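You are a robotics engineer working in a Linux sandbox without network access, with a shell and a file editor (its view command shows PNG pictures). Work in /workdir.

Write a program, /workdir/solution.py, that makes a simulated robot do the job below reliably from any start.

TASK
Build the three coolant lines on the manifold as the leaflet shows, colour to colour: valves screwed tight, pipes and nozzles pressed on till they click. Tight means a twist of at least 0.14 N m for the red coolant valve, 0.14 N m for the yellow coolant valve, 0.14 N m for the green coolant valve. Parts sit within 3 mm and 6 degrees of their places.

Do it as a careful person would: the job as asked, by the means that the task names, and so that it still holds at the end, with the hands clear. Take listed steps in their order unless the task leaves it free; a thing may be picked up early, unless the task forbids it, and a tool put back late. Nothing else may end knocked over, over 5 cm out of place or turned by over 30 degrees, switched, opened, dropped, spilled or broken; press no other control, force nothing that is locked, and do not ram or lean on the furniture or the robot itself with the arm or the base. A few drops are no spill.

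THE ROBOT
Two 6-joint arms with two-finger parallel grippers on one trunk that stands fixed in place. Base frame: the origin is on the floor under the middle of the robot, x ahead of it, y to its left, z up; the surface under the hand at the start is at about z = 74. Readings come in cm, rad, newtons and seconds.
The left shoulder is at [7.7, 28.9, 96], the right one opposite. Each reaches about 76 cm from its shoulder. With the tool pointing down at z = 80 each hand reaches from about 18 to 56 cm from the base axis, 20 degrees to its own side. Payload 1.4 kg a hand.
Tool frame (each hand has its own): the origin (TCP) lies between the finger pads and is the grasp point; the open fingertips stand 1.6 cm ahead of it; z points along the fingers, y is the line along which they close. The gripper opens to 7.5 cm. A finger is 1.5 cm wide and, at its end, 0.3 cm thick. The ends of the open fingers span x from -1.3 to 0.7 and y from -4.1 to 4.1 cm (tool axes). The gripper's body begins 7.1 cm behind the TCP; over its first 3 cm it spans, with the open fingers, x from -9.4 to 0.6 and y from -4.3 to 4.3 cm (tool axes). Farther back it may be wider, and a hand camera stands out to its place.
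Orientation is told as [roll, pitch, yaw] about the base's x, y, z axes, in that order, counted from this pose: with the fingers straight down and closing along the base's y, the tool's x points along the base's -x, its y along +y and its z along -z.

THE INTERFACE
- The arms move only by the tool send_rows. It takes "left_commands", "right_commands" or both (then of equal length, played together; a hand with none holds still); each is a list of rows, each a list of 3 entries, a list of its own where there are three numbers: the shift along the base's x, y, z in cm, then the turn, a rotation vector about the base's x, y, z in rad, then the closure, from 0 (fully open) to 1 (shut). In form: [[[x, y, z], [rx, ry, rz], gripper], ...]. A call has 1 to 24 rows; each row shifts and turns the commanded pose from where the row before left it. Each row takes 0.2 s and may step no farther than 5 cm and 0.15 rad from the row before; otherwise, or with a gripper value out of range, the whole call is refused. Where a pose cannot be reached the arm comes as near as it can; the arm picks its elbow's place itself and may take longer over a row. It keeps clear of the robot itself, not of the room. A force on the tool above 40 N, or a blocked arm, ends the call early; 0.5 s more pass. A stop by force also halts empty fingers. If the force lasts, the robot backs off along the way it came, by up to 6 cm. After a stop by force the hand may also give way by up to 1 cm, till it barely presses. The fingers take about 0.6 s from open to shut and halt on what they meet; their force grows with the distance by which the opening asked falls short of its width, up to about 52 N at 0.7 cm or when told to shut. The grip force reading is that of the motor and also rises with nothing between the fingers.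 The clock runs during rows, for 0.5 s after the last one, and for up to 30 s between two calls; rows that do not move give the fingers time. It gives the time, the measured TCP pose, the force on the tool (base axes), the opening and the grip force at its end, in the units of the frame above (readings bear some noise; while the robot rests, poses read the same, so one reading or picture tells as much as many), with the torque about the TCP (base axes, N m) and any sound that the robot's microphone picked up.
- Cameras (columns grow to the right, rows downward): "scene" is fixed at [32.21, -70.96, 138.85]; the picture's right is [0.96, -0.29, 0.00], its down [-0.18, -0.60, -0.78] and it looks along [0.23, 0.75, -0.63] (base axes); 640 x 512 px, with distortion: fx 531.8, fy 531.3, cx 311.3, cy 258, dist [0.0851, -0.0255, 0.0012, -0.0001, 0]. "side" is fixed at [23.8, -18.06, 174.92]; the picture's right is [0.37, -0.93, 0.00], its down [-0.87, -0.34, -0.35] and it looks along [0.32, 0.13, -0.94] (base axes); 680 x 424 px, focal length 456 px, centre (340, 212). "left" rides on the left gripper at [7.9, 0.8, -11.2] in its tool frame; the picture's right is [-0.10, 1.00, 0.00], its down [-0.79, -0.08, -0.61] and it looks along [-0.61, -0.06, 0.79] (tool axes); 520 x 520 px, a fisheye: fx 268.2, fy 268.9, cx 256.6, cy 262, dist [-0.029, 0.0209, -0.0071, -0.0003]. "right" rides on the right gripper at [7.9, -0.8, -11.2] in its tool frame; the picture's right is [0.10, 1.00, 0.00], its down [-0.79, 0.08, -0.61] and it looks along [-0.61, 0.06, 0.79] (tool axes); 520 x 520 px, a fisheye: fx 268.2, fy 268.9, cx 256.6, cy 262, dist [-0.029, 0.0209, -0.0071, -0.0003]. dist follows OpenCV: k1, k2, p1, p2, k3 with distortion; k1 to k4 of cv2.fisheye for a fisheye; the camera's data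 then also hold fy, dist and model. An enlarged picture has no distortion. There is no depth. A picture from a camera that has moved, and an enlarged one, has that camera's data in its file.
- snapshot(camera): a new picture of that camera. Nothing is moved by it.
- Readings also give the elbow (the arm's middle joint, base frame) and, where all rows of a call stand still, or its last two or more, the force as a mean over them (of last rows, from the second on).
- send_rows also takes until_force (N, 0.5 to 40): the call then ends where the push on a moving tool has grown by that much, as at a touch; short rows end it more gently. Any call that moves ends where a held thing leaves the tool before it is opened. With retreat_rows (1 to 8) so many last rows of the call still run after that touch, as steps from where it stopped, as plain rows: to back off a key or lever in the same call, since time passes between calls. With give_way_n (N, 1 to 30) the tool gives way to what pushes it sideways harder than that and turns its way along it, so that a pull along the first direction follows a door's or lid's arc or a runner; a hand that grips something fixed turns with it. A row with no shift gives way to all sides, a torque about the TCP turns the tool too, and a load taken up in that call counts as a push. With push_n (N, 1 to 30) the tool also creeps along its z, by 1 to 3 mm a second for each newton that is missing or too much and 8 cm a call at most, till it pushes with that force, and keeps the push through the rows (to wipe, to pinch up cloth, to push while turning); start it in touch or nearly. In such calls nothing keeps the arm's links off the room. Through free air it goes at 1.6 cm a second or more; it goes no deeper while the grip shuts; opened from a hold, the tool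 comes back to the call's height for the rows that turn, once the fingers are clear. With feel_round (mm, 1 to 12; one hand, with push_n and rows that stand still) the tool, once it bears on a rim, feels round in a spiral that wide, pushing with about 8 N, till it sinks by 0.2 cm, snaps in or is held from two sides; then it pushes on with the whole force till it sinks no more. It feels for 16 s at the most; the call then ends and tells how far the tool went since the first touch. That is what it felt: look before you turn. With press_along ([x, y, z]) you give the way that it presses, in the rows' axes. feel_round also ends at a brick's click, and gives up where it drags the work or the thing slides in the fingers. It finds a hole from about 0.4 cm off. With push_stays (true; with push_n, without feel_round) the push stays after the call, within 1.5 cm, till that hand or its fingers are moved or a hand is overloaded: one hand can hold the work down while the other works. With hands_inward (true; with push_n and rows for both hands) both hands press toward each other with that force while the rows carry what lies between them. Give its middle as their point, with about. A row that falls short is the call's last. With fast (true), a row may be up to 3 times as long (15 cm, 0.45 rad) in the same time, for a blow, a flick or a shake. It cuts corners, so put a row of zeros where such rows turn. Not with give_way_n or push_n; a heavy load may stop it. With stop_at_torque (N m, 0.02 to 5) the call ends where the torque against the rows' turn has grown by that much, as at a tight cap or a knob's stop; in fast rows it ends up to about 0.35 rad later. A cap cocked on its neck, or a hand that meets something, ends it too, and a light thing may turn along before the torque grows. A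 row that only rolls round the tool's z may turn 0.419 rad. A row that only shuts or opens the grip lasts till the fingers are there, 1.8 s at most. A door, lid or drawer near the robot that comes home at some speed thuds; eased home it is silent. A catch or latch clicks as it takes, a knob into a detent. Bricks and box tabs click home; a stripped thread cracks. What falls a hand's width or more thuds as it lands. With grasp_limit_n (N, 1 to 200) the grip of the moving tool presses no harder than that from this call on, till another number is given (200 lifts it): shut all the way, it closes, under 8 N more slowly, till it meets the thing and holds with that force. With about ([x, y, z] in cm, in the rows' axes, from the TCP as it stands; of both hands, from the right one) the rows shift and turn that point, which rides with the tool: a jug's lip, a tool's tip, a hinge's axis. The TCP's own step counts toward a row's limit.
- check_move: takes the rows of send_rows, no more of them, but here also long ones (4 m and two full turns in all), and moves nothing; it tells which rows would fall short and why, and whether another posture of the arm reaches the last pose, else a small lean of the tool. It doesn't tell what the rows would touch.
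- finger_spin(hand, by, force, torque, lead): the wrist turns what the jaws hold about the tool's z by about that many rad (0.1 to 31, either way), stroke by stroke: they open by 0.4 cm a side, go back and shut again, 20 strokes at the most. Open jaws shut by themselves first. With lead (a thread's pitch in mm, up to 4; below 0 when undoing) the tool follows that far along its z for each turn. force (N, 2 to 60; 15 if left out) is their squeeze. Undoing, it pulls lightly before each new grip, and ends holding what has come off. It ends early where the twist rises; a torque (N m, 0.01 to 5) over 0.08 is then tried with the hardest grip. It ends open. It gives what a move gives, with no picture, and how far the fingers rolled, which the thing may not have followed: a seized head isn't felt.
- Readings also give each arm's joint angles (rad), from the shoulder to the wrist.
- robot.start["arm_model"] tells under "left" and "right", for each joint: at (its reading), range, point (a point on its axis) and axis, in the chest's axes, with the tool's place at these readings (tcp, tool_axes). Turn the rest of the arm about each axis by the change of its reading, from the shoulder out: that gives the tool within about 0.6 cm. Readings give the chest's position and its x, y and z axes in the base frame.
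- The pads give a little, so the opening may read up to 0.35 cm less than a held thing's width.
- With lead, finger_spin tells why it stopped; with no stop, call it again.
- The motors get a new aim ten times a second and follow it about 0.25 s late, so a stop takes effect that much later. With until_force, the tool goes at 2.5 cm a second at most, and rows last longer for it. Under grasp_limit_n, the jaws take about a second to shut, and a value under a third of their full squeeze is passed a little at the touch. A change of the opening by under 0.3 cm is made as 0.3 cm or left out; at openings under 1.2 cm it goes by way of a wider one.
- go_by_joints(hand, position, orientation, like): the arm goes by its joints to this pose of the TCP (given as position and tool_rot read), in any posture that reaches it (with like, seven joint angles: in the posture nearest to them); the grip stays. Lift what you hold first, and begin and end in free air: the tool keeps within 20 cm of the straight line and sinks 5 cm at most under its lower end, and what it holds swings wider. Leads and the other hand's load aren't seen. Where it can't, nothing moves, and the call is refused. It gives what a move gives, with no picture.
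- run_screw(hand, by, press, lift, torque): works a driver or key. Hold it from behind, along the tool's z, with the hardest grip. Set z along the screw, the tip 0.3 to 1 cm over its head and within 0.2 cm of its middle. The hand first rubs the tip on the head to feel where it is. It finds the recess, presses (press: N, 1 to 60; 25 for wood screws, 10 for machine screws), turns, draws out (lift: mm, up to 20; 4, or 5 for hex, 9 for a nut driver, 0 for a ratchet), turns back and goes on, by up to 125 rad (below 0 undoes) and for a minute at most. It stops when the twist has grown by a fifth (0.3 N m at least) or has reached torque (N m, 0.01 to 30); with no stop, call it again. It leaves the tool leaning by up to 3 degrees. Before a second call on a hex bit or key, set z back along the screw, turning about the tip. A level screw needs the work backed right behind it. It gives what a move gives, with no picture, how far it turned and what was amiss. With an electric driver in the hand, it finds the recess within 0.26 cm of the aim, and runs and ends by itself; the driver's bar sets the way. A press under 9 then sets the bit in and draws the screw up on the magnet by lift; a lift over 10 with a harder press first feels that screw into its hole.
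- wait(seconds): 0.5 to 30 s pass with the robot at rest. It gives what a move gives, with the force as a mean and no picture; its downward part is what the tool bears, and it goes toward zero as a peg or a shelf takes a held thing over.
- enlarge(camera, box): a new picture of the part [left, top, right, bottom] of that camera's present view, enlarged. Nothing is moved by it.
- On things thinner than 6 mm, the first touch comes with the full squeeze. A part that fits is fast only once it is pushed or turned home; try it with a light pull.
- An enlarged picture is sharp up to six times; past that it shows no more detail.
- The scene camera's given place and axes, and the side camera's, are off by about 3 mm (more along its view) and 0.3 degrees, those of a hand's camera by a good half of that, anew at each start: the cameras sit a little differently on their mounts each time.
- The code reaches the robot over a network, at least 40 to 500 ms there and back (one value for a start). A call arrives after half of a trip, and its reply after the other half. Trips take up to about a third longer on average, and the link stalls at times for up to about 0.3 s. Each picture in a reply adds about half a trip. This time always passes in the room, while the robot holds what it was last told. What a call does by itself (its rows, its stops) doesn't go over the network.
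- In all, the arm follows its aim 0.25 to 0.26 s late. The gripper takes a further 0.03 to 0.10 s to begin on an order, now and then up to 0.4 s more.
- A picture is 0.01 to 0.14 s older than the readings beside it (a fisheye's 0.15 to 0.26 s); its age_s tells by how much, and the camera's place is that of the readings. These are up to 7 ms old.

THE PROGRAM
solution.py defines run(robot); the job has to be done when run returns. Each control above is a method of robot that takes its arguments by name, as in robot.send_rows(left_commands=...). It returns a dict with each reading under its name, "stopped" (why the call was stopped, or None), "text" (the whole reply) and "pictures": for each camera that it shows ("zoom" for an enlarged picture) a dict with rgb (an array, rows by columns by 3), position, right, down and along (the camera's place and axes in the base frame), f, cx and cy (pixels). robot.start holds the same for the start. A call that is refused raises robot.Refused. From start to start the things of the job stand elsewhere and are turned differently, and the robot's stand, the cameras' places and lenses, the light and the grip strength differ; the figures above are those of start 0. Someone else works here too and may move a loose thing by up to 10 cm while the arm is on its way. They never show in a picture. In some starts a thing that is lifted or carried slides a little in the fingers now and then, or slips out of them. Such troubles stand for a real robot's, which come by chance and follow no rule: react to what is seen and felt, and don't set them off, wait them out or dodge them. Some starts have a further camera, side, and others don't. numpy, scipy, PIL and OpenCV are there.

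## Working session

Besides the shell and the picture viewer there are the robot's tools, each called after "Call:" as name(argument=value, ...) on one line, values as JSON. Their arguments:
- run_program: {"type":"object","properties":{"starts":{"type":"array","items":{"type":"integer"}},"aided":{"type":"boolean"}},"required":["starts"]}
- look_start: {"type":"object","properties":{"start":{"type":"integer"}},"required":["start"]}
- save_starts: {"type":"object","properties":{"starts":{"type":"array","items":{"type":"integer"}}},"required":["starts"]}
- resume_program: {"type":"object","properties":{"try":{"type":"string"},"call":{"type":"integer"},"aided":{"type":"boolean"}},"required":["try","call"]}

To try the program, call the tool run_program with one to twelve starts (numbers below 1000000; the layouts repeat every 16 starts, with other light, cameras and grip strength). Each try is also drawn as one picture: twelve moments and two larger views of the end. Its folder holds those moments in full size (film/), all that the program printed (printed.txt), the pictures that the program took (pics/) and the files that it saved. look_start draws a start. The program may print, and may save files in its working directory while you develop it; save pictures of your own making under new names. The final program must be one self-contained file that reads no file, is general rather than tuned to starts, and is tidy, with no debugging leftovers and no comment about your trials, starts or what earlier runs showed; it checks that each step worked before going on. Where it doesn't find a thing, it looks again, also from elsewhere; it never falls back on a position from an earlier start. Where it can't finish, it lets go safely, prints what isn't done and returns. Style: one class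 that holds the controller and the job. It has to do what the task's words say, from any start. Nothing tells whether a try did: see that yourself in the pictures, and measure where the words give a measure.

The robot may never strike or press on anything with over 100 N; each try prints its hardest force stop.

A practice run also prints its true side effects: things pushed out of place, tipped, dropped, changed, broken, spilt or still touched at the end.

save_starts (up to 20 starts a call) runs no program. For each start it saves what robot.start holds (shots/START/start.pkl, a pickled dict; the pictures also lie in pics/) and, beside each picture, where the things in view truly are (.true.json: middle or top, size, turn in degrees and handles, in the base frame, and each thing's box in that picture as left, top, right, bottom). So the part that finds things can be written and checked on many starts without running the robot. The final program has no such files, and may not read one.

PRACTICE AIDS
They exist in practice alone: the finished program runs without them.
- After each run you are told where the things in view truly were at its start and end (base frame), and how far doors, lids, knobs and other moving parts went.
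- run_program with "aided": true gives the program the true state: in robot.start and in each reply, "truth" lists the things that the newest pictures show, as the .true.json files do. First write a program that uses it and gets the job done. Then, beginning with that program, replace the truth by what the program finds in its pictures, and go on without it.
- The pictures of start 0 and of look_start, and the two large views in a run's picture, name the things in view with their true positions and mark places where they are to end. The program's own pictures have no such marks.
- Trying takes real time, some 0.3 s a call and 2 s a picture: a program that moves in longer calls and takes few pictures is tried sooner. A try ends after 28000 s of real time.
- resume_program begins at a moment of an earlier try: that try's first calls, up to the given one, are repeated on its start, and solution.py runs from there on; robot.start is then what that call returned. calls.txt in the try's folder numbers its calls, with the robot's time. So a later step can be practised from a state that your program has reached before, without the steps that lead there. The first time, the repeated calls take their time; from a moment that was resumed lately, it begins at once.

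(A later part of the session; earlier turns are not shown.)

```bash
cd /workdir/dev; cat src/c_vision.py
```

```text
# ---------------------------------------------------------------- pictures

def given_pose(picture):
    u, _, v = np.linalg.svd(np.array([picture['right'], picture['down'], picture['along']]).T)
    return pose(u @ v, picture['position'])


def make_view(picture, frame, camera):
    return Record(camera=camera, frame=frame, image=np.float32(picture['rgb']),
                  focal=np.array([picture['f'], picture.get('fy', picture['f'])]),
                  centre=np.array([picture['cx'], picture['cy']]), model=picture.get('model'),
                  dist=picture.get('dist'), hidden=np.zeros(picture['rgb'].shape[:2], np.uint8))


def shrunk(view, factor):
    image = cv2.resize(view.image, None, fx=factor, fy=factor, interpolation=cv2.INTER_AREA)
    hidden = cv2.resize(view.hidden, image.shape[1::-1], interpolation=cv2.INTER_NEAREST)
    return Record(**{**vars(view), 'image': image, 'hidden': hidden, 'focal': view.focal * factor,
                     'centre': (view.centre + 0.5) * factor - 0.5})


def distortion(view, square):
    k = view.dist
    terms = k[:4] if view.model == 'fisheye' else (k[0], k[1], k[4], 0)
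    return 1 + square * (terms[0] + square * (terms[1] + square * (terms[2] + square * terms[3])))


def tangential(view, flat):
    x, y, (p, q) = flat[..., 0], flat[..., 1], view.dist[2:4]
    return np.stack([2 * p * x * y + q * (3 * x * x + y * y), p * (x * x + 3 * y * y) + 2 * q * x * y], -1)


def project(view, points):
    local = (points - view.frame[:3, 3]) @ view.frame[:3, :3]
    if view.model == 'fisheye':
        angle = np.minimum(np.arctan2(length(local[..., :2]), local[..., 2]), 1.6)[..., None]
        flat = unit(local[..., :2]) * angle * distortion(view, angle ** 2)
    else:
        flat = np.clip(local[..., :2] / np.maximum(local[..., 2:], 0.05), -8, 8)
        if view.model:
            flat = np.clip(flat, -1.2, 1.2)
            flat = flat * distortion(view, length(flat)[..., None] ** 2) + tangential(view, flat)
    return flat * view.focal + view.centre


def sight(view, pixels):
    """Unit rays through the pixels."""
    flat = seen = (pixels - view.centre) / view.focal
    for _ in range(6 if view.model else 0):
        skew = 0 if view.model == 'fisheye' else tangential(view, flat)
        flat = (seen - skew) / distortion(view, length(flat)[..., None] ** 2)
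    size = length(flat)[..., None]
    angle = size if view.model == 'fisheye' else np.arctan(size)
    return np.concatenate([unit(flat) * np.sin(angle), np.cos(angle)], -1) @ view.frame[:3, :3].T


def at_height(view, pixels, height):
    eye, rays = view.frame[:3, 3], sight(view, pixels)
    return eye + rays * (height - eye[2]) / np.minimum(rays[..., 2:], -1e-3)


def pixels_per_cm(view, point):
    ray = unit(point - view.frame[:3, 3])
    across = unit(np.cross(ray, view.frame[:3, 1]))
    steps = project(view, point + 0.1 * np.array([across, np.cross(ray, across)])) - project(view, point)
    return 10 * length(steps).mean()


def in_sight(view, pixels, covered=None, border=4):
    """Whether the pixels lie in the picture and are not covered (by the robot, if nothing is named)."""
    size = np.array(view.hidden.shape[::-1])
    inside = ((pixels >= border) & (pixels <= size - 1 - border)).all(-1)
    if view.model == 'fisheye':
        inside &= length((pixels - view.centre) / view.focal) < 0.97
    return inside & (sample(view.hidden if covered is None else covered, pixels) == 0)


def grown(layer, radius):
    width = 2 * int(np.clip(round(radius), 1, 25)) + 1
    return cv2.dilate(layer, cv2.getStructuringElement(cv2.MORPH_ELLIPSE, (width, width)))


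def sample(layer, pixels):
    spots = np.clip(np.rint(pixels), 0, np.array(layer.shape[1::-1]) - 1).astype(int)
    return layer[spots[..., 1], spots[..., 0]]


def fill(layer, pixels, value=1):
    hull = cv2.convexHull(np.float32(np.clip(pixels, -1e4, 1e4)))
    cv2.fillConvexPoly(layer, np.int32(np.rint(hull * 16)), value, shift=4)


def tone(rgb, name):
    """How strongly colours show the named paint; shading changes the coloured ones but little."""
    r, g, b = rgb[..., 0], rgb[..., 1], rgb[..., 2]
    if name == 'red':
        return (r - np.maximum(g, b)) / (r + 8)
    if name == 'yellow':
        return (np.minimum(r, g) - b - np.maximum(0.6 * r - g, 0)) / (np.maximum(r, g) + 8)
    if name == 'green':
        return 1.3 * (g - np.maximum(r, b)) / (g + 8)
    if name == 'blue':
        return 2.5 * (b - r) / (b + r + 8)
    if name == 'white':
        return 0.6 * np.log(b + 20)
    return -0.6 * np.log((r + g) / 2 + 20)


def paint_map(image, colour):
    """From 0 to 1, whether each pixel shows a part of this colour."""
    level = {'red': 0.42, 'yellow': 0.45, 'green': 0.27}[colour]
    return np.clip((tone(image, colour) - level) * 5 + 0.5, 0, 1)


def dark_map(image):
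    """From 0 to 1, whether each pixel shows the dark grey of a pipe or a lever."""
    table = np.median(image[::4, ::4].reshape(-1, 3), axis=0) + 1
    relative = image / table
    plain = np.clip(3 - 6 * np.ptp(relative, axis=-1) / (relative.max(-1) + 0.1), 0, 1)
    dark = np.clip((0.62 - relative[..., 0]) * 5 + 0.5, 0, 1)
    cool = np.clip((relative[..., 2] + 0.05) / (relative[..., 0] + 0.05) * 8 - 8, 0, 1)
    return dark * np.maximum(cool * plain, np.clip(2.5 - 10 * relative[..., 0], 0, 1))


def behind_fixtures(points, eye):
    way = eye - points + 1e-9
    covered = np.zeros(points.shape[:-1], bool)
    for low, high in FIXTURES:
        a, b = (np.add(low, 0.06) - points) / way, (np.subtract(high, 0.06) - points) / way
        enter, leave = np.minimum(a, b).max(-1), np.maximum(a, b).min(-1)
        covered |= (np.maximum(enter, 0) < leave) & (enter < 1)
    return covered


def draw_part(view, shape, frame):
    """A picture of the numbers (from 1) of the part's pieces, and each piece's corners in it."""
    layer = np.zeros(view.hidden.shape, np.uint8)
    solids = [carry(frame, vertices) for _, vertices in shape.solids]
    outlines = [project(view, vertices) for vertices in solids]
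    for i in np.argsort([-length(vertices.mean(0) - view.frame[:3, 3]) for vertices in solids]):
        fill(layer, outlines[i], int(i) + 1)
    return layer, solids, outlines


def silhouette(view, part, border):
    layer = np.uint8(draw_part(view, part.shape, part.frame)[0] > 0)
    return grown(layer, border * pixels_per_cm(view, middle(part))) if layer.any() else layer


def part_outline(view, part, covered):
    """Points where the part's paint ends as seen in the view: places, inward normals and tones."""
    layer, solids, outlines = draw_part(view, part.shape, part.frame)
    paints = np.array(['none'] + [paint for paint, _ in part.shape.solids])
    step = max(0.12 * pixels_per_cm(view, middle(part)), 2)
    found = []
    for i, (vertices, pixels) in enumerate(zip(solids, outlines)):
        hull = cv2.convexHull(np.float32(pixels), returnPoints=False)[:, 0]
        hull = np.r_[hull, hull[0]]
        sides = np.diff(pixels[hull], axis=0)
        run = np.r_[0, np.cumsum(length(sides))]
        marks = np.arange(step / 2, min(run[-1], 400 * step), step)
        k = np.searchsorted(run, marks) - 1
        share = ((marks - run[k]) / (run[k + 1] - run[k]))[:, None]
        points = vertices[hull[k]] * (1 - share) + vertices[hull[k + 1]] * share
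        spots, inward = project(view, points), unit(sides[k] @ [[0, 1], [-1, 0]])
        inward *= np.sign(np.sum((pixels.mean(0) - spots) * inward, 1))[:, None]
        inner, outer = (paints[sample(layer, spots + side * inward)] for side in (2, -2.5))
        paint = paints[i + 1]
        keep = (inner == paint) & ((outer == 'none') | (outer == 'grey') & (paint == 'own'))
        found.append((points[keep], inward[keep],
                      np.full(keep.sum(), part.colour if paint == 'own' else 'grey', 'U6')))
    points, inward, tones = (np.concatenate(column) for column in zip(*found))
    keep = in_sight(view, project(view, points), covered) & ~behind_fixtures(points, view.frame[:3, 3])
    return points[keep], inward[keep], tones[keep]


def fixture_outline(view, covered):
    """The fixtures' edges that the view shows: places, inward normals and tones."""
    edges, eye = FIXED, view.frame[:3, 3]
    pixels, back = project(view, edges.points), unit(eye - edges.points)
    along = project(view, edges.points + 0.01 * np.cross(edges.inward, edges.faces)) - pixels
    inward = unit(along @ [[0, 1], [-1, 0]])
    inward *= np.sign(np.sum((project(view, edges.points + 0.01 * edges.inward) - pixels) * inward, 1))[:, None]
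    keep = (np.sum(back * edges.faces, 1) > 0.15) & (~edges.rims | (np.sum(back * edges.inward, 1) > 0))
    keep &= in_sight(view, pixels, covered) & ~behind_fixtures(edges.points, eye)
    return edges.points[keep], inward[keep], edges.tones[keep]


def outlines_in(view, bodies, parts):
    """The outline of each body, less what the robot and the other parts cover."""
    eye = view.frame[:3, 3]
    covers = [(part, silhouette(view, part, 0.15)) for part in parts]
    result = []
    for body in bodies:
        covered = view.hidden * (body.holder != view.camera)
        for part, cover in covers:
            if body is FIXED or length(middle(part) - eye) < length(middle(body) - eye) - 1e-6:
                covered = covered | cover
        result.append(fixture_outline(view, covered) if body is FIXED else part_outline(view, body, covered))
    return result


def match_edges(view, points, inward, tones, reach):
    """Seeks each edge along its normal. Gives its offset (px), whether it is there, and the
    offset's change per cm of the point's shift."""
    pixels, steps = project(view, points), np.arange(-reach - 4, reach + 4.1, 0.5)
    line = pixels[:, None] + steps[:, None] * inward[:, None]
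    across = (inward @ [[0, 1], [-1, 0]])[:, None]
    colours = sum(cv2.remap(view.image, np.float32(line + side * across), None, cv2.INTER_LINEAR,
                            borderMode=cv2.BORDER_REPLICATE) for side in (-1, 0, 1)) / 3
    profile = np.zeros(line.shape[:2])
    for name in set(tones):
        profile[tones == name] = tone(colours[tones == name], name)
    slope = 2 * gaussian_filter1d(profile, 2.0, axis=1, order=1)
    peak = np.argmax(slope[:, 8:-8] * np.exp(-0.5 * (steps[8:-8] / reach) ** 2), axis=1) + 8
    rows = np.arange(len(peak))
    for _ in range(2):
        peak += np.sign(slope[rows, peak + 1] - slope[rows, peak - 1]).astype(int) * (
            np.maximum(slope[rows, peak + 1], slope[rows, peak - 1]) > slope[rows, peak])
    a, b, c = (slope[rows, peak + k] for k in (-1, 0, 1))
    there = (b >= np.maximum(a, c)) & (b > 0.018)
    offset = steps[peak] + there * 0.25 * (a - c) / np.minimum(a - 2 * b + c, -1e-9)
    change = project(view, points[:, None] + 1e-3 * np.eye(3)) - pixels[:, None]
    return offset, there, np.sum(change * inward[:, None], -1) / 1e-3


def solve_robustly(rows, values, stiffness, pull):
    """Least squares that discounts outliers, with a Gaussian prior. Gives the step and its
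    covariance. Neighbouring edge points err alike, so each counts for less."""
    step = np.zeros(rows.shape[1])
    for width in (8, 4, 2, 1.5, 1.5):
        weights = 0.25 / (1 + ((values - rows @ step) / width) ** 2)
        covariance = np.linalg.inv(rows.T @ (rows * weights[:, None]) + stiffness)
        step = covariance @ (rows.T @ (values * weights) + stiffness @ pull)
    return step, covariance


def middle(part):
    return carry(part.frame, Z * part.shape.length / 2)


def freedom(things, spread, pivot):
    """An unknown twist about the pivot that moves these views and parts together."""
    return Record(things=things, spread=spread, pivot=pivot, twist=np.zeros(6))


def adjust(views, bodies, freedoms, parts, reach):
    """Spends the freedoms on laying the bodies' outlines on the edges in the views, which are
    sought up to reach (cm) away; blur may widen or narrow each outline a little. Leaves with each
    freedom its twist and the spread that is left, and with each body the count and the share of
    its edge points that were found."""
    blurs, size = np.eye(len(views) * len(bodies)), 6 * len(freedoms)
    stiffness = block_diag(*[np.linalg.inv(each.spread) for each in freedoms], blurs)
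    for scale in (1, 0.6, 0.3, 0.1, 0.1):
        rows, values, found, sought = [stiffness[:0]], [[]], np.zeros(len(bodies)), np.zeros(len(bodies))
        for v, view in enumerate(views):
            for b, (points, inward, tones) in enumerate(outlines_in(view, bodies, parts)):
                if not len(points):
                    continue
                distance = np.median(length(points - view.frame[:3, 3]))
                pixels = int(np.clip(scale * reach * view.focal[0] / distance, 3, 30))
                offset, there, change = match_edges(view, points, inward, tones, pixels)
                noise = np.hypot(0.3 + 0.1 * (pixels - 3), 0.015 * length(change))
                row = [np.c_[change, np.cross(points - each.pivot, change)]
                       * (among(bodies[b], each.things) - among(view, each.things)) for each in freedoms]
                row.append(np.tile(blurs[v * len(bodies) + b], (len(points), 1)))
                rows.append((np.hstack(row) / noise[:, None])[there])
                values.append((offset / noise)[there])
                found[b] += np.sum(there & (np.abs(offset) < 2.5 * noise))
                sought[b] += len(points)
        pull = -np.concatenate([each.twist for each in freedoms] + [0 * blurs[0]])
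        steps, covariance = solve_robustly(np.vstack(rows), np.concatenate(values), stiffness, pull)
        for each, step in zip(freedoms, steps[:size].reshape(-1, 6)):
            for thing in each.things:
                thing.frame = moved(thing.frame, step, each.pivot)
            each.twist, each.pivot = each.twist + step, each.pivot + step[:3]
    for i, each in enumerate(freedoms):
        each.left = covariance[6 * i:6 * i + 6, 6 * i:6 * i + 6]
    for body, count, total in zip(bodies, found, sought):
        body.found, body.share = count, count / max(total, 25)


def rough_turn(view, parts, angle):
    """The rotation of the view, up to this angle, that lays the fixtures best on its edges."""
    points, inward, tones = outlines_in(view, [FIXED], parts)[0]
    if len(points) < 40:
        return np.zeros(3)
    ticks = np.arange(-angle, angle, 2 / view.focal[0]) * view.focal[0]
    shifts = np.stack(np.meshgrid(ticks, ticks), -1).reshape(-1, 1, 2)
    pixels, blurred, scores = project(view, points), cv2.GaussianBlur(view.image, (0, 0), 1.3), 0
    for name in set(tones):
        layer, own = tone(blurred, name), tones == name
        inner, outer = (sample(layer, pixels[own] + shifts + side * inward[own]) for side in (2, -2))
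        scores = scores + np.clip(inner - outer, -0.1, 0.25).sum(1)
    centre = np.median(pixels, axis=0)
    seen, expected = sight(view, centre + shifts[scores.argmax(), 0]), sight(view, centre)
    return np.cross(seen, expected)


def spread_of(shifts, turns):
    return np.diag(np.r_[np.broadcast_to(shifts, 3), np.broadcast_to(turns, 3)] ** 2)


def ring_maps(view, pixels):
    """For each port colour, its tone at the pixels; zero where they are out of sight."""
    colours = cv2.remap(view.image, np.float32(pixels), None, cv2.INTER_LINEAR)
    return {colour: np.float32(tone(colours, colour) * in_sight(view, pixels)) for colour in PORTS}


def find_ports(view, centre, size, height, headings):
    """Seeks the row of three coloured rings in a square of the level plane at this height. Gives
    the score and the bench's pose."""
    step = 0.15
    ticks = np.arange(-size, size, step)
    x, y = np.meshgrid(centre[0] + ticks, centre[1] + ticks, indexing='ij')
    maps = ring_maps(view, project(view, np.stack([x, y, np.full_like(x, height)], -1)))
    offsets = np.arange(-17, 18) * step
    radius = np.hypot(*np.meshgrid(offsets, offsets))
    bands = [np.float32(np.abs(radius - r) < 0.25) for r in (1.53, 0.6, 2.25)]
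    for colour, layer in maps.items():
        ring, hole, outside = (cv2.filter2D(layer, -1, band / band.sum()) for band in bands)
        maps[colour] = np.pad(cv2.dilate(ring - np.maximum(hole, outside), np.ones((3, 3))), 60)
    best = (0, None)
    for heading in headings:
        scores = []
        for colour, port in PORTS.items():
            i, j = 60 + np.rint(spin(Z, heading) @ port / step).astype(int)[:2]
            scores.append(maps[colour][i:i + len(ticks), j:j + len(ticks)])
        score = np.min(scores, axis=0) * 0.7 + np.sum(scores, axis=0) * 0.1
        spot = np.unravel_index(score.argmax(), score.shape)
        if score[spot] > best[0]:
            best = (score[spot], pose(spin(Z, heading), [x[spot], y[spot], height - PORT_HEIGHT]))
    return best


def find_leaflet(views):
    """The pose of the leaflet: its white face is sought against what lies around it."""
    ends = np.roll(LEAFLET, -1, axis=0)
    border = np.vstack([np.linspace(a, b, 14)[1:-1] for a, b in zip(LEAFLET, ends)])
    inward = np.repeat(unit(np.roll(ends - LEAFLET, -1, axis=0)), 12, axis=0)
    layers = [cv2.GaussianBlur(tone(view.image, 'white'), (0, 0), 0.8) for view in views]
    best = np.array([18, 0, 0.0])
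    for span, counts in (((6, 18, 18 * DEG), (13, 37, 15)), ((1, 1, 2.5 * DEG), (9, 9, 9))):
        grid = best + np.array(list(product(*[np.linspace(-s, s, n) for s, n in zip(span, counts)])))
        frames, scores = pose(spin(Z, grid[:, 2]), grid * [1, 1, 0]), 0
        for view, layer in zip(views, layers):
            inner, outer = (project(view, carry(frames, border + side * inward)) for side in (0.55, -0.55))
            contrast = np.clip(sample(layer, inner) - sample(layer, outer), -0.05, 0.15)
            scores = scores + np.sum(contrast * in_sight(view, inner) * in_sight(view, outer), 1)
        best = grid[scores.argmax()]
    return scores.max(), frames[scores.argmax()]


def lying(part, heading, slope=0.0, roll=0.0):
    """The attitude of a part whose top points to the heading; a valve's lever is then level."""
    return spin(Z, heading) @ spin(Y, np.pi / 2 - slope - part.shape.slope) @ spin(Z, roll)


def centred(part, rotation, place):
    return pose(rotation, place - rotation[..., 2] * part.shape.length / 2)


def attitudes(part):
    """The ways in which the part can rest, each with the height of its middle."""
    valve, half = part.kind == 'valve', part.shape.length / 2
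    ways = [(lying(part, heading, slope, roll), part.shape.height + half * abs(slope) * 0.7)
            for heading in np.arange(0, 360, 10 if half > 3 else 15) * DEG
            for slope in (0, 16 * DEG, -16 * DEG) for roll in ((0, np.pi) if valve else (0,))]
    for heading in np.arange(0, 360, 45 if valve else 360) * DEG:
        ways.append((spin(Z, heading), half + (0 if part.kind == 'nozzle' else 0.75)))
    if part.kind == 'nozzle':
        ways.append((spin(X, np.pi), half))
    return ways


def weigh(view, colour, unknown):
    """Marks where the view can't tell of this colour, and leaves with it the evidence for the
    colour and for dark paint: from -1 (not there) to 1 (there)."""
    view.unknown = unknown | view.hidden
    view.evidence = [np.float32((2 * layer - 1) * (view.unknown == 0))
                     for layer in (paint_map(view.image, colour), dark_map(view.image))]


def stencils(view, part):
    """Weights for the evidence maps that add up to 1 if the picture shows just this part."""
    layer = draw_part(view, part.shape, part.frame)[0]
    own = np.uint8([False] + [paint == 'own' for paint, _ in part.shape.solids])[layer]
    whole, width, pipe = np.uint8(layer > 0), 0.3 * pixels_per_cm(view, middle(part)), part.kind == 'pipe'
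    layers = [(2.0 * own - grown(own, width)) * (2 if pipe else 1),
              whole - own - 0.5 * pipe * (grown(whole, width) - whole)]
    total = sum(np.abs(layer).sum() for layer in layers) + 1e-9
    return [np.float32(layer / total) for layer in layers]


def likeness(view, part):
    return float(sum(np.sum(a * b) for a, b in zip(stencils(view, part), view.evidence)))


def placed(thing, frame):
    """A copy of the part or view at another pose."""
    return Record(**{**vars(thing), 'frame': frame})


def stains(view, least):
    """The middle pixels of the weighed colour's patches of at least this many cm2, largest first."""
    _, _, stats, centres = cv2.connectedComponentsWithStats(np.uint8(view.evidence[0] > 0))
    found = []
    for area, centre in zip(stats[1:, 4], centres[1:]):
        point = at_height(view, centre, 1.5) if area > 5 else None
        if point is not None and box_distance(point * [1, 1, 0] - 2.5 * Z, *TABLE) < -0.5:
            found.append((area / pixels_per_cm(view, point) ** 2, centre))
    return [centre for area, centre in sorted(found, key=lambda stain: -stain[0]) if least < area < 35]


def likely_poses(view, part, pixel, count=4):
    """The best few resting poses of the part whose colour covers about this pixel."""
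    factor = min(1, 8 / pixels_per_cm(view, at_height(view, pixel, 1.2)))
    small = shrunk(view, factor)
    pixel, slack, results = (pixel + 0.5) * factor - 0.5, 20, []
    evidence = [np.pad(cv2.resize(layer, None, fx=factor, fy=factor, interpolation=cv2.INTER_AREA), slack)
                for layer in view.evidence]
    for rotation, height in attitudes(part):
        anchor = rotation[:, 2] * (0.7 - part.shape.length / 2) * (part.kind == 'pipe')
        start = at_height(small, pixel, height + anchor[2])
        weights = stencils(small, placed(part, centred(part, rotation, start - anchor)))
        x, y, w, h = cv2.boundingRect(np.uint8((weights[0] != 0) | (weights[1] != 0)))
        if not w:
            continue
        scores = sum(cv2.matchTemplate(layer[y:y + h + 2 * slack, x:x + w + 2 * slack],
                                       weight[y:y + h, x:x + w], cv2.TM_CCORR)
                     for layer, weight in zip(evidence, weights))
        _, score, _, spot = cv2.minMaxLoc(scores)
        place = at_height(small, pixel + spot - slack, height + anchor[2]) - anchor
        results.append((score, centred(part, rotation, place)))
    chosen, axes = [], slice(1, 3) if part.kind == 'valve' else slice(2, 3)
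    for score, frame in sorted(results, key=lambda result: -result[0]):
        if score > 0.25 and len(chosen) < count and all(
                angle_between(frame[:3, axes].T, other[:3, axes].T).max() > 25 * DEG for other in chosen):
            chosen.append(frame)
    return chosen


def fitted(views, part, frame, others):
    """A copy of the part, fitted to the views from this resting pose, with a score up to 1."""
    trial, views = placed(part, frame), [placed(view, view.frame) for view in views]
    spread = spread_of([0.5, 0.5, 0.25], [0.03, 0.03, 0.4] if abs(frame[2, 2]) > 0.9 else 0.15)
    slack = [freedom([view], spread_of(0.15, 1e-4), middle(trial)) for view in views[1:]]
    adjust(views, [trial], [freedom([trial], spread, middle(trial))] + slack, others, 0.45)
    axis = carry(trial.frame, np.outer(trial.shape.heights, Z))
    scores = [likeness(view, trial) * in_sight(view, project(view, axis), 0 * view.hidden).mean() for view in views]
    trial.score = 0.5 * max(scores) + 0.3 * np.mean(scores) + 0.2 * trial.share
    return trial
```

```bash
cd /workdir/dev; cat src/d_arm.py src/e_grips.py
```

```text
# ---------------------------------------------------------------- the arms
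# Joint angles are counted alike for both arms: azimuth, shoulder, elbow, wrist pitch, wrist yaw
# and roll. With no roll, the hand's camera is on the side that faces the shoulder.

LINKS = (2.0, 26.4, 25.26, 7.4)
STRAIGHT_ELBOW = 0.24
TOOL = np.array([4.4, 0, 16.64])
LOWEST = np.array([-2.5, -1.53, 0.42, -1.53, -1.45, -2.05])
HIGHEST = np.array([2.5, 2.05, 3.05, 1.53, 1.45, 2.05])
DEAD_BAND = np.array([0.26, 0.8, 0.63, 0.52, 0.54, 0.38]) * DEG
PLAY = np.array([0.16, 0.05, 0.05, 0.06, 0.1, 0.08]) * DEG
FULL_OPENING = 7.5
ROBOT_BOXES = [((-40, -43, 0), (17, 43, 90)), ((-40, -14, 0), (12, 14, 160))]
LOCAL_ERROR = spread_of(0.06, 0.15 * DEG)


def chain(root, joints):
    """Points on the six joints' axes, those axes, and the tool's pose."""
    azimuth, shoulder, elbow, pitch, yaw, roll = np.moveaxis(joints, -1, 0)
    base = root[:3, :3] @ spin(Z, azimuth)
    upper, fore, wrist = (base @ spin(Y, angle) for angle in (
        shoulder, shoulder + elbow - STRAIGHT_ELBOW, shoulder + elbow + pitch))
    tool = wrist @ spin(X, yaw) @ spin(Z, roll)
    ways = np.stack([base[..., 0], base[..., 0], upper[..., 2], fore[..., 2], wrist[..., 2], wrist[..., 2]], -2)
    points = root[:3, 3] + np.cumsum(ways * np.r_[0, LINKS, 0][:, None], -2)
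    axes = np.stack([base[..., 2], base[..., 1], base[..., 1], base[..., 1], wrist[..., 0], tool[..., 2]], -2)
    return Record(points=points, axes=axes, tool=pose(tool, points[..., 5, :] + tool @ TOOL))


def solve_joints(root, tool):
    """The joint angles for a pose. Beyond reach, the elbow's angle runs on past straight."""
    local = inverse(root) @ tool
    wrist = carry(local, -TOOL)
    azimuth = np.arctan2(wrist[..., 1], wrist[..., 0])
    rest = spin(Z, -azimuth) @ local[..., :3, :3]
    pitch = wrapped(np.arctan2(rest[..., 0, 2], rest[..., 2, 2]) - 2.4) + 2.4
    out = length(wrist[..., :2]) - LINKS[0] - LINKS[3] * np.sin(pitch)
    up = wrist[..., 2] - LINKS[3] * np.cos(pitch)
    cosine = (out ** 2 + up ** 2 - LINKS[1] ** 2 - LINKS[2] ** 2) / (2 * LINKS[1] * LINKS[2])
    bend = np.arccos(np.clip(cosine, -1, 1)) - np.maximum(cosine - 1, 0)
    shoulder = np.arctan2(out, up) - np.arctan2(LINKS[2] * np.sin(bend), LINKS[1] + LINKS[2] * np.cos(bend))
    elbow = bend + STRAIGHT_ELBOW
    return np.stack([azimuth, shoulder, elbow, pitch - shoulder - elbow, -np.arcsin(np.clip(rest[..., 1, 2], -1, 1)),
                     np.arctan2(rest[..., 1, 0], rest[..., 1, 1])], -1)


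def leeway(joints):
    """How far the joints are from their nearest limit; below zero they are beyond it."""
    return np.minimum(joints - LOWEST, HIGHEST - joints).min(-1)


def jacobian(links):
    shifts = np.cross(links.axes, links.tool[..., None, :3, 3] - links.points)
    return np.swapaxes(np.concatenate([shifts, links.axes], -1), -1, -2)


def error_modes(links):
    """The twists of the hand from each cause of error, at its usual size: offsets of the joints,
    their sag under the hand's weight, and misplaced mounts at the base and at the tool."""
    joints, rotation = jacobian(links), links.tool[..., :3, :3]
    weight = carry(links.tool, [-4.4, 0, -12])[..., None, :] - links.points
    load = np.sum(np.cross(weight, -Z) * links.axes, -1)[..., None, :] / 30
    lever = np.swapaxes(np.cross(np.eye(3), links.tool[..., None, :3, 3] - links.points[..., :1, :]), -1, -2)
    none, same = np.zeros_like(rotation), np.zeros_like(rotation) + np.eye(3)
    base = np.block([[0.5 * same, 0.4 * DEG * lever], [none, 0.4 * DEG * same]])
    tool = np.block([[0.2 * rotation, none], [none, 0.3 * DEG * rotation]])
    sag = (joints * load)[..., 1:5] * np.array([0.7, 0.7, 2.5, 2.5]) * DEG
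    return np.concatenate([joints * np.array([0.7, 1, 1, 2, 2, 2]) * DEG, sag, base, tool], -1)


def nearness(joints, others):
    return np.exp(-np.sum((joints[..., None, :] - others) ** 2, -1) / 0.4)


def new_errors():
    return Record(joints=np.zeros((0, 6)), modes=np.zeros((0, 22)), twists=np.zeros(0), noises=[],
                  inverse=np.zeros((0, 0)), weights=np.zeros(0))


def learn_error(errors, joints, links, twist, noise):
    """Adds a sighting to the Gaussian process that tells how the hand lies off its readings."""
    errors.joints, errors.modes = np.vstack([errors.joints, joints]), np.vstack([errors.modes, error_modes(links)])
    errors.twists, errors.noises = np.r_[errors.twists, twist], errors.noises + [noise]
    local = np.kron(nearness(errors.joints, errors.joints), LOCAL_ERROR)
    errors.inverse = np.linalg.inv(errors.modes @ errors.modes.T + local + block_diag(*errors.noises))
    errors.weights = errors.inverse @ errors.twists


def hand_error(errors, joints, links):
    return (error_modes(links) @ (errors.modes.T @ errors.weights)
            + nearness(joints, errors.joints) @ errors.weights.reshape(-1, 6) @ LOCAL_ERROR)


def hand_spread(errors, joints, links):
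    modes = error_modes(links)
    shared = modes @ errors.modes.T + np.kron(nearness(joints, errors.joints), LOCAL_ERROR)
    return modes @ modes.T + LOCAL_ERROR - shared @ errors.inverse @ shared.T


def hand_at(arm, joints):
    """Where the hand truly is at these joint angles."""
    links = chain(arm.root, joints)
    return moved(links.tool, hand_error(arm.errors, joints, links))


def joints_for(arm, hand):
    """The joint angles that truly bring the hand to this pose."""
    joints = solve_joints(arm.root, hand)
    for _ in range(3):
        joints = solve_joints(arm.root, moved(hand, -hand_error(arm.errors, joints, chain(arm.root, joints))))
    return joints


def finger_balls():
    """Balls (x, y, z, radius) that fill the finger on the tool's +y side when it is shut."""
    balls = []
    for z in (1.45, 1.0, 0.5, 0, -0.7, -1.5, -2.4, -3.4, -4.4, -5.4, -6.3):
        radius = np.interp(z, (-6.2, -1.5, 1.45), (1.15, 0.45, 0.15))
        back = np.interp(z, (-6, -5.3, -4, -2, 0, 1.6), (-9.4, -8, -5.2, -3.2, -1.3, -0.2))
        count = 1 + int(np.ceil((0.7 - back - 2 * radius) / max(0.6, 1.8 * radius)))
        balls += [(x, radius, z, radius) for x in np.linspace(back + radius, 0.7 - radius, count)]
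    return np.array(balls)


FINGER = finger_balls()
PALM = np.array([(x, y, -8.3, 1.5) for x in (-8.2, -5.7, -3.1, -0.6) for y in (-3.2, -1.1, 1.1, 3.2)]
                + [(-4.4, 0, z, 3.5) for z in (-11.5, -14, -16.6, -19)]
                + [(x, 0, -12.5, 1.1) for x in (0, 1.7, 3.4, 5.1, 6.8)]
                + [(8.7, y, -12.2, 2.1) for y in (-0.6, 0.6)])
HAND_HULL = np.array([(-1, 0, -2, 5), (-4.4, 0, -8, 7), (-4.4, 0, -15, 5), (6, 0, -12.3, 5)])


def hand_balls(opening):
    finger = FINGER + np.multiply.outer(opening, [0, 0.5, 0, 0])[..., None, :]
    return np.concatenate([finger, finger * [1, -1, 1, 1], np.broadcast_to(PALM, finger.shape[:-2] + PALM.shape)], -2)


def part_balls(part):
    balls = np.c_[np.outer(part.shape.heights, Z), part.shape.radii]
    lever = [(0, 1.7, z, 0.35) for z in (2.3, 3.0, 3.7)]
    return np.vstack([balls, lever]) if part.kind == 'valve' else balls


def carry_balls(frame, balls):
    points = carry(frame, balls[..., :3])
    return np.concatenate([points, np.broadcast_to(balls[..., 3:], points.shape[:-1] + (1,))], -1)


def part_balls_at(part):
    return carry_balls(part.frame, part_balls(part))


def link_balls(links):
    shoulder, elbow, wrist, swivel = (links.points[..., i, None, :] for i in (1, 2, 3, 4))
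    points = np.concatenate([shoulder + (elbow - shoulder) * np.linspace(0.4, 1, 4)[:, None],
                             elbow + (wrist - elbow) * np.linspace(0.2, 1, 5)[:, None],
                             swivel - links.axes[..., 4, None, :] * np.array([[2], [5]])], -2)
    radii = np.r_[[4.5] * 3, 5.5, [4.5] * 4, 5, 4.2, 4.2]
    return np.concatenate([points, np.broadcast_to(radii[:, None], points.shape[:-1] + (1,))], -1)


def part_distance(part, points):
    local = carry(inverse(part.frame), points)
    cells = np.stack([length(local[..., :2]), local[..., 2] + 4], -1) / MAP_STEP
    distance = sample(part.shape.map, cells)
    if part.kind == 'valve':
        distance = np.minimum(distance, box_distance(local, *LEVER))
        distance = np.minimum(distance, np.maximum(length(local[..., :2]) - 1.36, np.abs(local[..., 2] - 1.45) - 0.35))
    return distance


def leaflet_distance(frame, points):
    x, y, z = np.moveaxis(carry(inverse(frame), points), -1, 0)
    face = unit(LEAFLET[3] - LEAFLET[0])
    return np.max([z * face[0] - x * face[2], np.abs(y) - LEAFLET[1, 1], z - LEAFLET[2, 2],
                   x - LEAFLET_DEPTH], axis=0) - 0.5


def gap_to(balls, distance, low, high):
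    """For each set of balls, its least gap to a thing that lies within the box, up to 3 cm."""
    near = np.ones(balls.shape[:-1], bool)
    for axis in range(3):
        near &= np.abs(balls[..., axis] - (low[axis] + high[axis]) / 2) < balls[..., 3] + 3 + (high[axis] - low[axis]) / 2
    gaps = np.full(near.shape, 3.0)
    if near.any():
        gaps[near] = np.minimum(distance(balls[near][:, :3]) - balls[near][:, 3], 3)
    return gaps.min(-1)


def gap_to_part(balls, part):
    ends = carry(part.frame, [Z * 0, Z * part.shape.length])
    return gap_to(balls, partial(part_distance, part), ends.min(0) - 1.5, ends.max(0) + 1.5)


def gap_to_box(balls, low, high):
    return gap_to(balls, partial(box_distance, low=low, high=high), low, high)


def hidden_by(balls, eye, points):
    """Whether the balls lie in the way from the eye to each point."""
    ways, centres = unit(points - eye), balls[:, :3] - eye
    return (length(centres) ** 2 - (ways @ centres.T) ** 2 < balls[:, 3] ** 2).any(1)


def mask_balls(view, balls):
    """Marks as hidden what lies behind the balls."""
    ways = balls[:, :3] - view.frame[:3, 3]
    across = unit(np.cross(ways, view.frame[:3, 1]))
    rims = np.stack([across, np.cross(unit(ways), across), unit(ways)], 1)
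    ahead = (unit(ways) @ view.frame[:3, 2] > 0.4) & (length(ways) > 1.5 * balls[:, 3])
    for ball, rim in zip(balls[ahead], rims[ahead]):
        fill(view.hidden, project(view, ball[:3] + circle(ball[3] + 0.25, 0, 12) @ rim))


# ---------------------------------------------------------------- grips
# A grip is the tool's pose in the part's frame. Across the part it has a station (the height on
# the part), a slant (from the foot's direction to the fingers') and a depth (of the part's axis
# ahead of the TCP).

MOUNTING_GRIPS = {
    'valve': ((3.1, 3.5), (60, 52, 68, 75, 45)),
    'pipe': ((4.85, 2.85, 6.85), (70, 62, 78, 55, 86)),
    'nozzle': ((0.8,), (80, 72, 88, 64, 96)),
}


def grip_across(station, slant, depth, roll):
    rotation = spin(Z, roll) @ spin(Y, np.pi - slant)
    return pose(rotation, np.multiply.outer(station, Z) - rotation[..., 2] * np.asarray(depth)[..., None])


def rolls_for(part, tilts):
    """Directions round the part to come from, with a cost: from above if it lies, any if it stands."""
    down = -part.frame[2, :3]
    if abs(down[2]) > 0.8:
        rolls = np.arange(0, 360, 15) * DEG
        costs = np.zeros(len(rolls))
    else:
        tilts = np.array(tilts) * DEG
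        rolls, costs = np.arctan2(down[1], down[0]) + tilts, 3 * np.abs(tilts)
    if part.kind == 'valve':
        costs = costs + 3 * np.minimum(np.abs(np.sin(rolls)), 0.2 + 0.5 * np.abs(np.cos(rolls)))
    return list(zip(rolls, costs))


def width_in(part, grips):
    """The part's reach to either side of the jaws' middle, where the fingers pass it."""
    balls = carry_balls(inverse(grips), part_balls(part))
    x, y, z, radius = np.moveaxis(balls, -1, 0)
    passed = (x < 0.75 + 0.5 * radius) & (x > np.minimum(z, 1.6) * 0.9 - 1.5 - 0.5 * radius) & (z < 1.6 + 0.5 * radius)
    return np.max((y + radius) * passed, -1), np.max((radius - y) * passed, -1)


def grips_from(part, choices):
    """Grips for rows of (station, slant, depth, roll, cost), each centred on the part's width."""
    station, slant, depth, roll, costs = np.transpose(choices)
    grips = grip_across(station, slant, depth, roll)
    ahead, behind = width_in(part, grips)
    grips = shifted(grips, grips[:, :3, 1] * (ahead - behind)[:, None] / 2)
    return Record(poses=grips, widths=ahead + behind, costs=costs)


def mounting_grips(part, mount_costs):
    """Grips that the part can be mounted with, given the cost of that by station and slant."""
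    return grips_from(part, [(station, slant * DEG, depth, roll, cost + extra + 0.8 * depth)
                             for (station, slant), cost in mount_costs.items()
                             for roll, extra in rolls_for(part, (0, -12, 12, -24, 24))
                             for depth in (0.2, 0.45, 0.7, 0.95)])


def moving_grips(part):
    """Any grips that the part can be moved with: across it or, if it is short, end to end."""
    top, half = part.shape.length, part.shape.length / 2
    stations = {'valve': (0.55, 1.5, 3.0, 3.6, top - 0.65), 'nozzle': (0.4, 0.8, half + 0.5, top - 0.5),
                'pipe': (0.7, 2.85, 4.85, top - 1.85, top - 0.65)}[part.kind]
    grips = grips_from(part, [(station, slant * DEG, depth, roll, extra + depth + abs(slant - 90) / 60
                               + 0.2 * abs(station - half))
                              for station in stations for slant in range(30, 151, 10) for depth in (0.3, 0.7, 1.05)
                              for roll, extra in rolls_for(part, (0, -12, 12, -24, 24, -36, 36))])
    both = [grips, Record(**{**vars(grips), 'poses': grips.poses @ pose(spin(Z, np.pi))})]
    if top < 6:
        rotations = np.array([spin(Z, roll) @ spin(Y, np.pi / 2) @ spin(Z, side * np.pi / 2)
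                              for roll, _ in rolls_for(part, range(-60, 61, 10)) for side in (-1, 1)])
        both += [Record(poses=pose(rotations, half * Z - depth * rotations[..., 2]),
                        widths=np.full(len(rotations), top), costs=np.full(len(rotations), 2.5 + depth))
                 for depth in (0.3, 0.7, 1.05)]
    return Record(**{key: np.concatenate([vars(each)[key] for each in both]) for key in vars(grips)})
```

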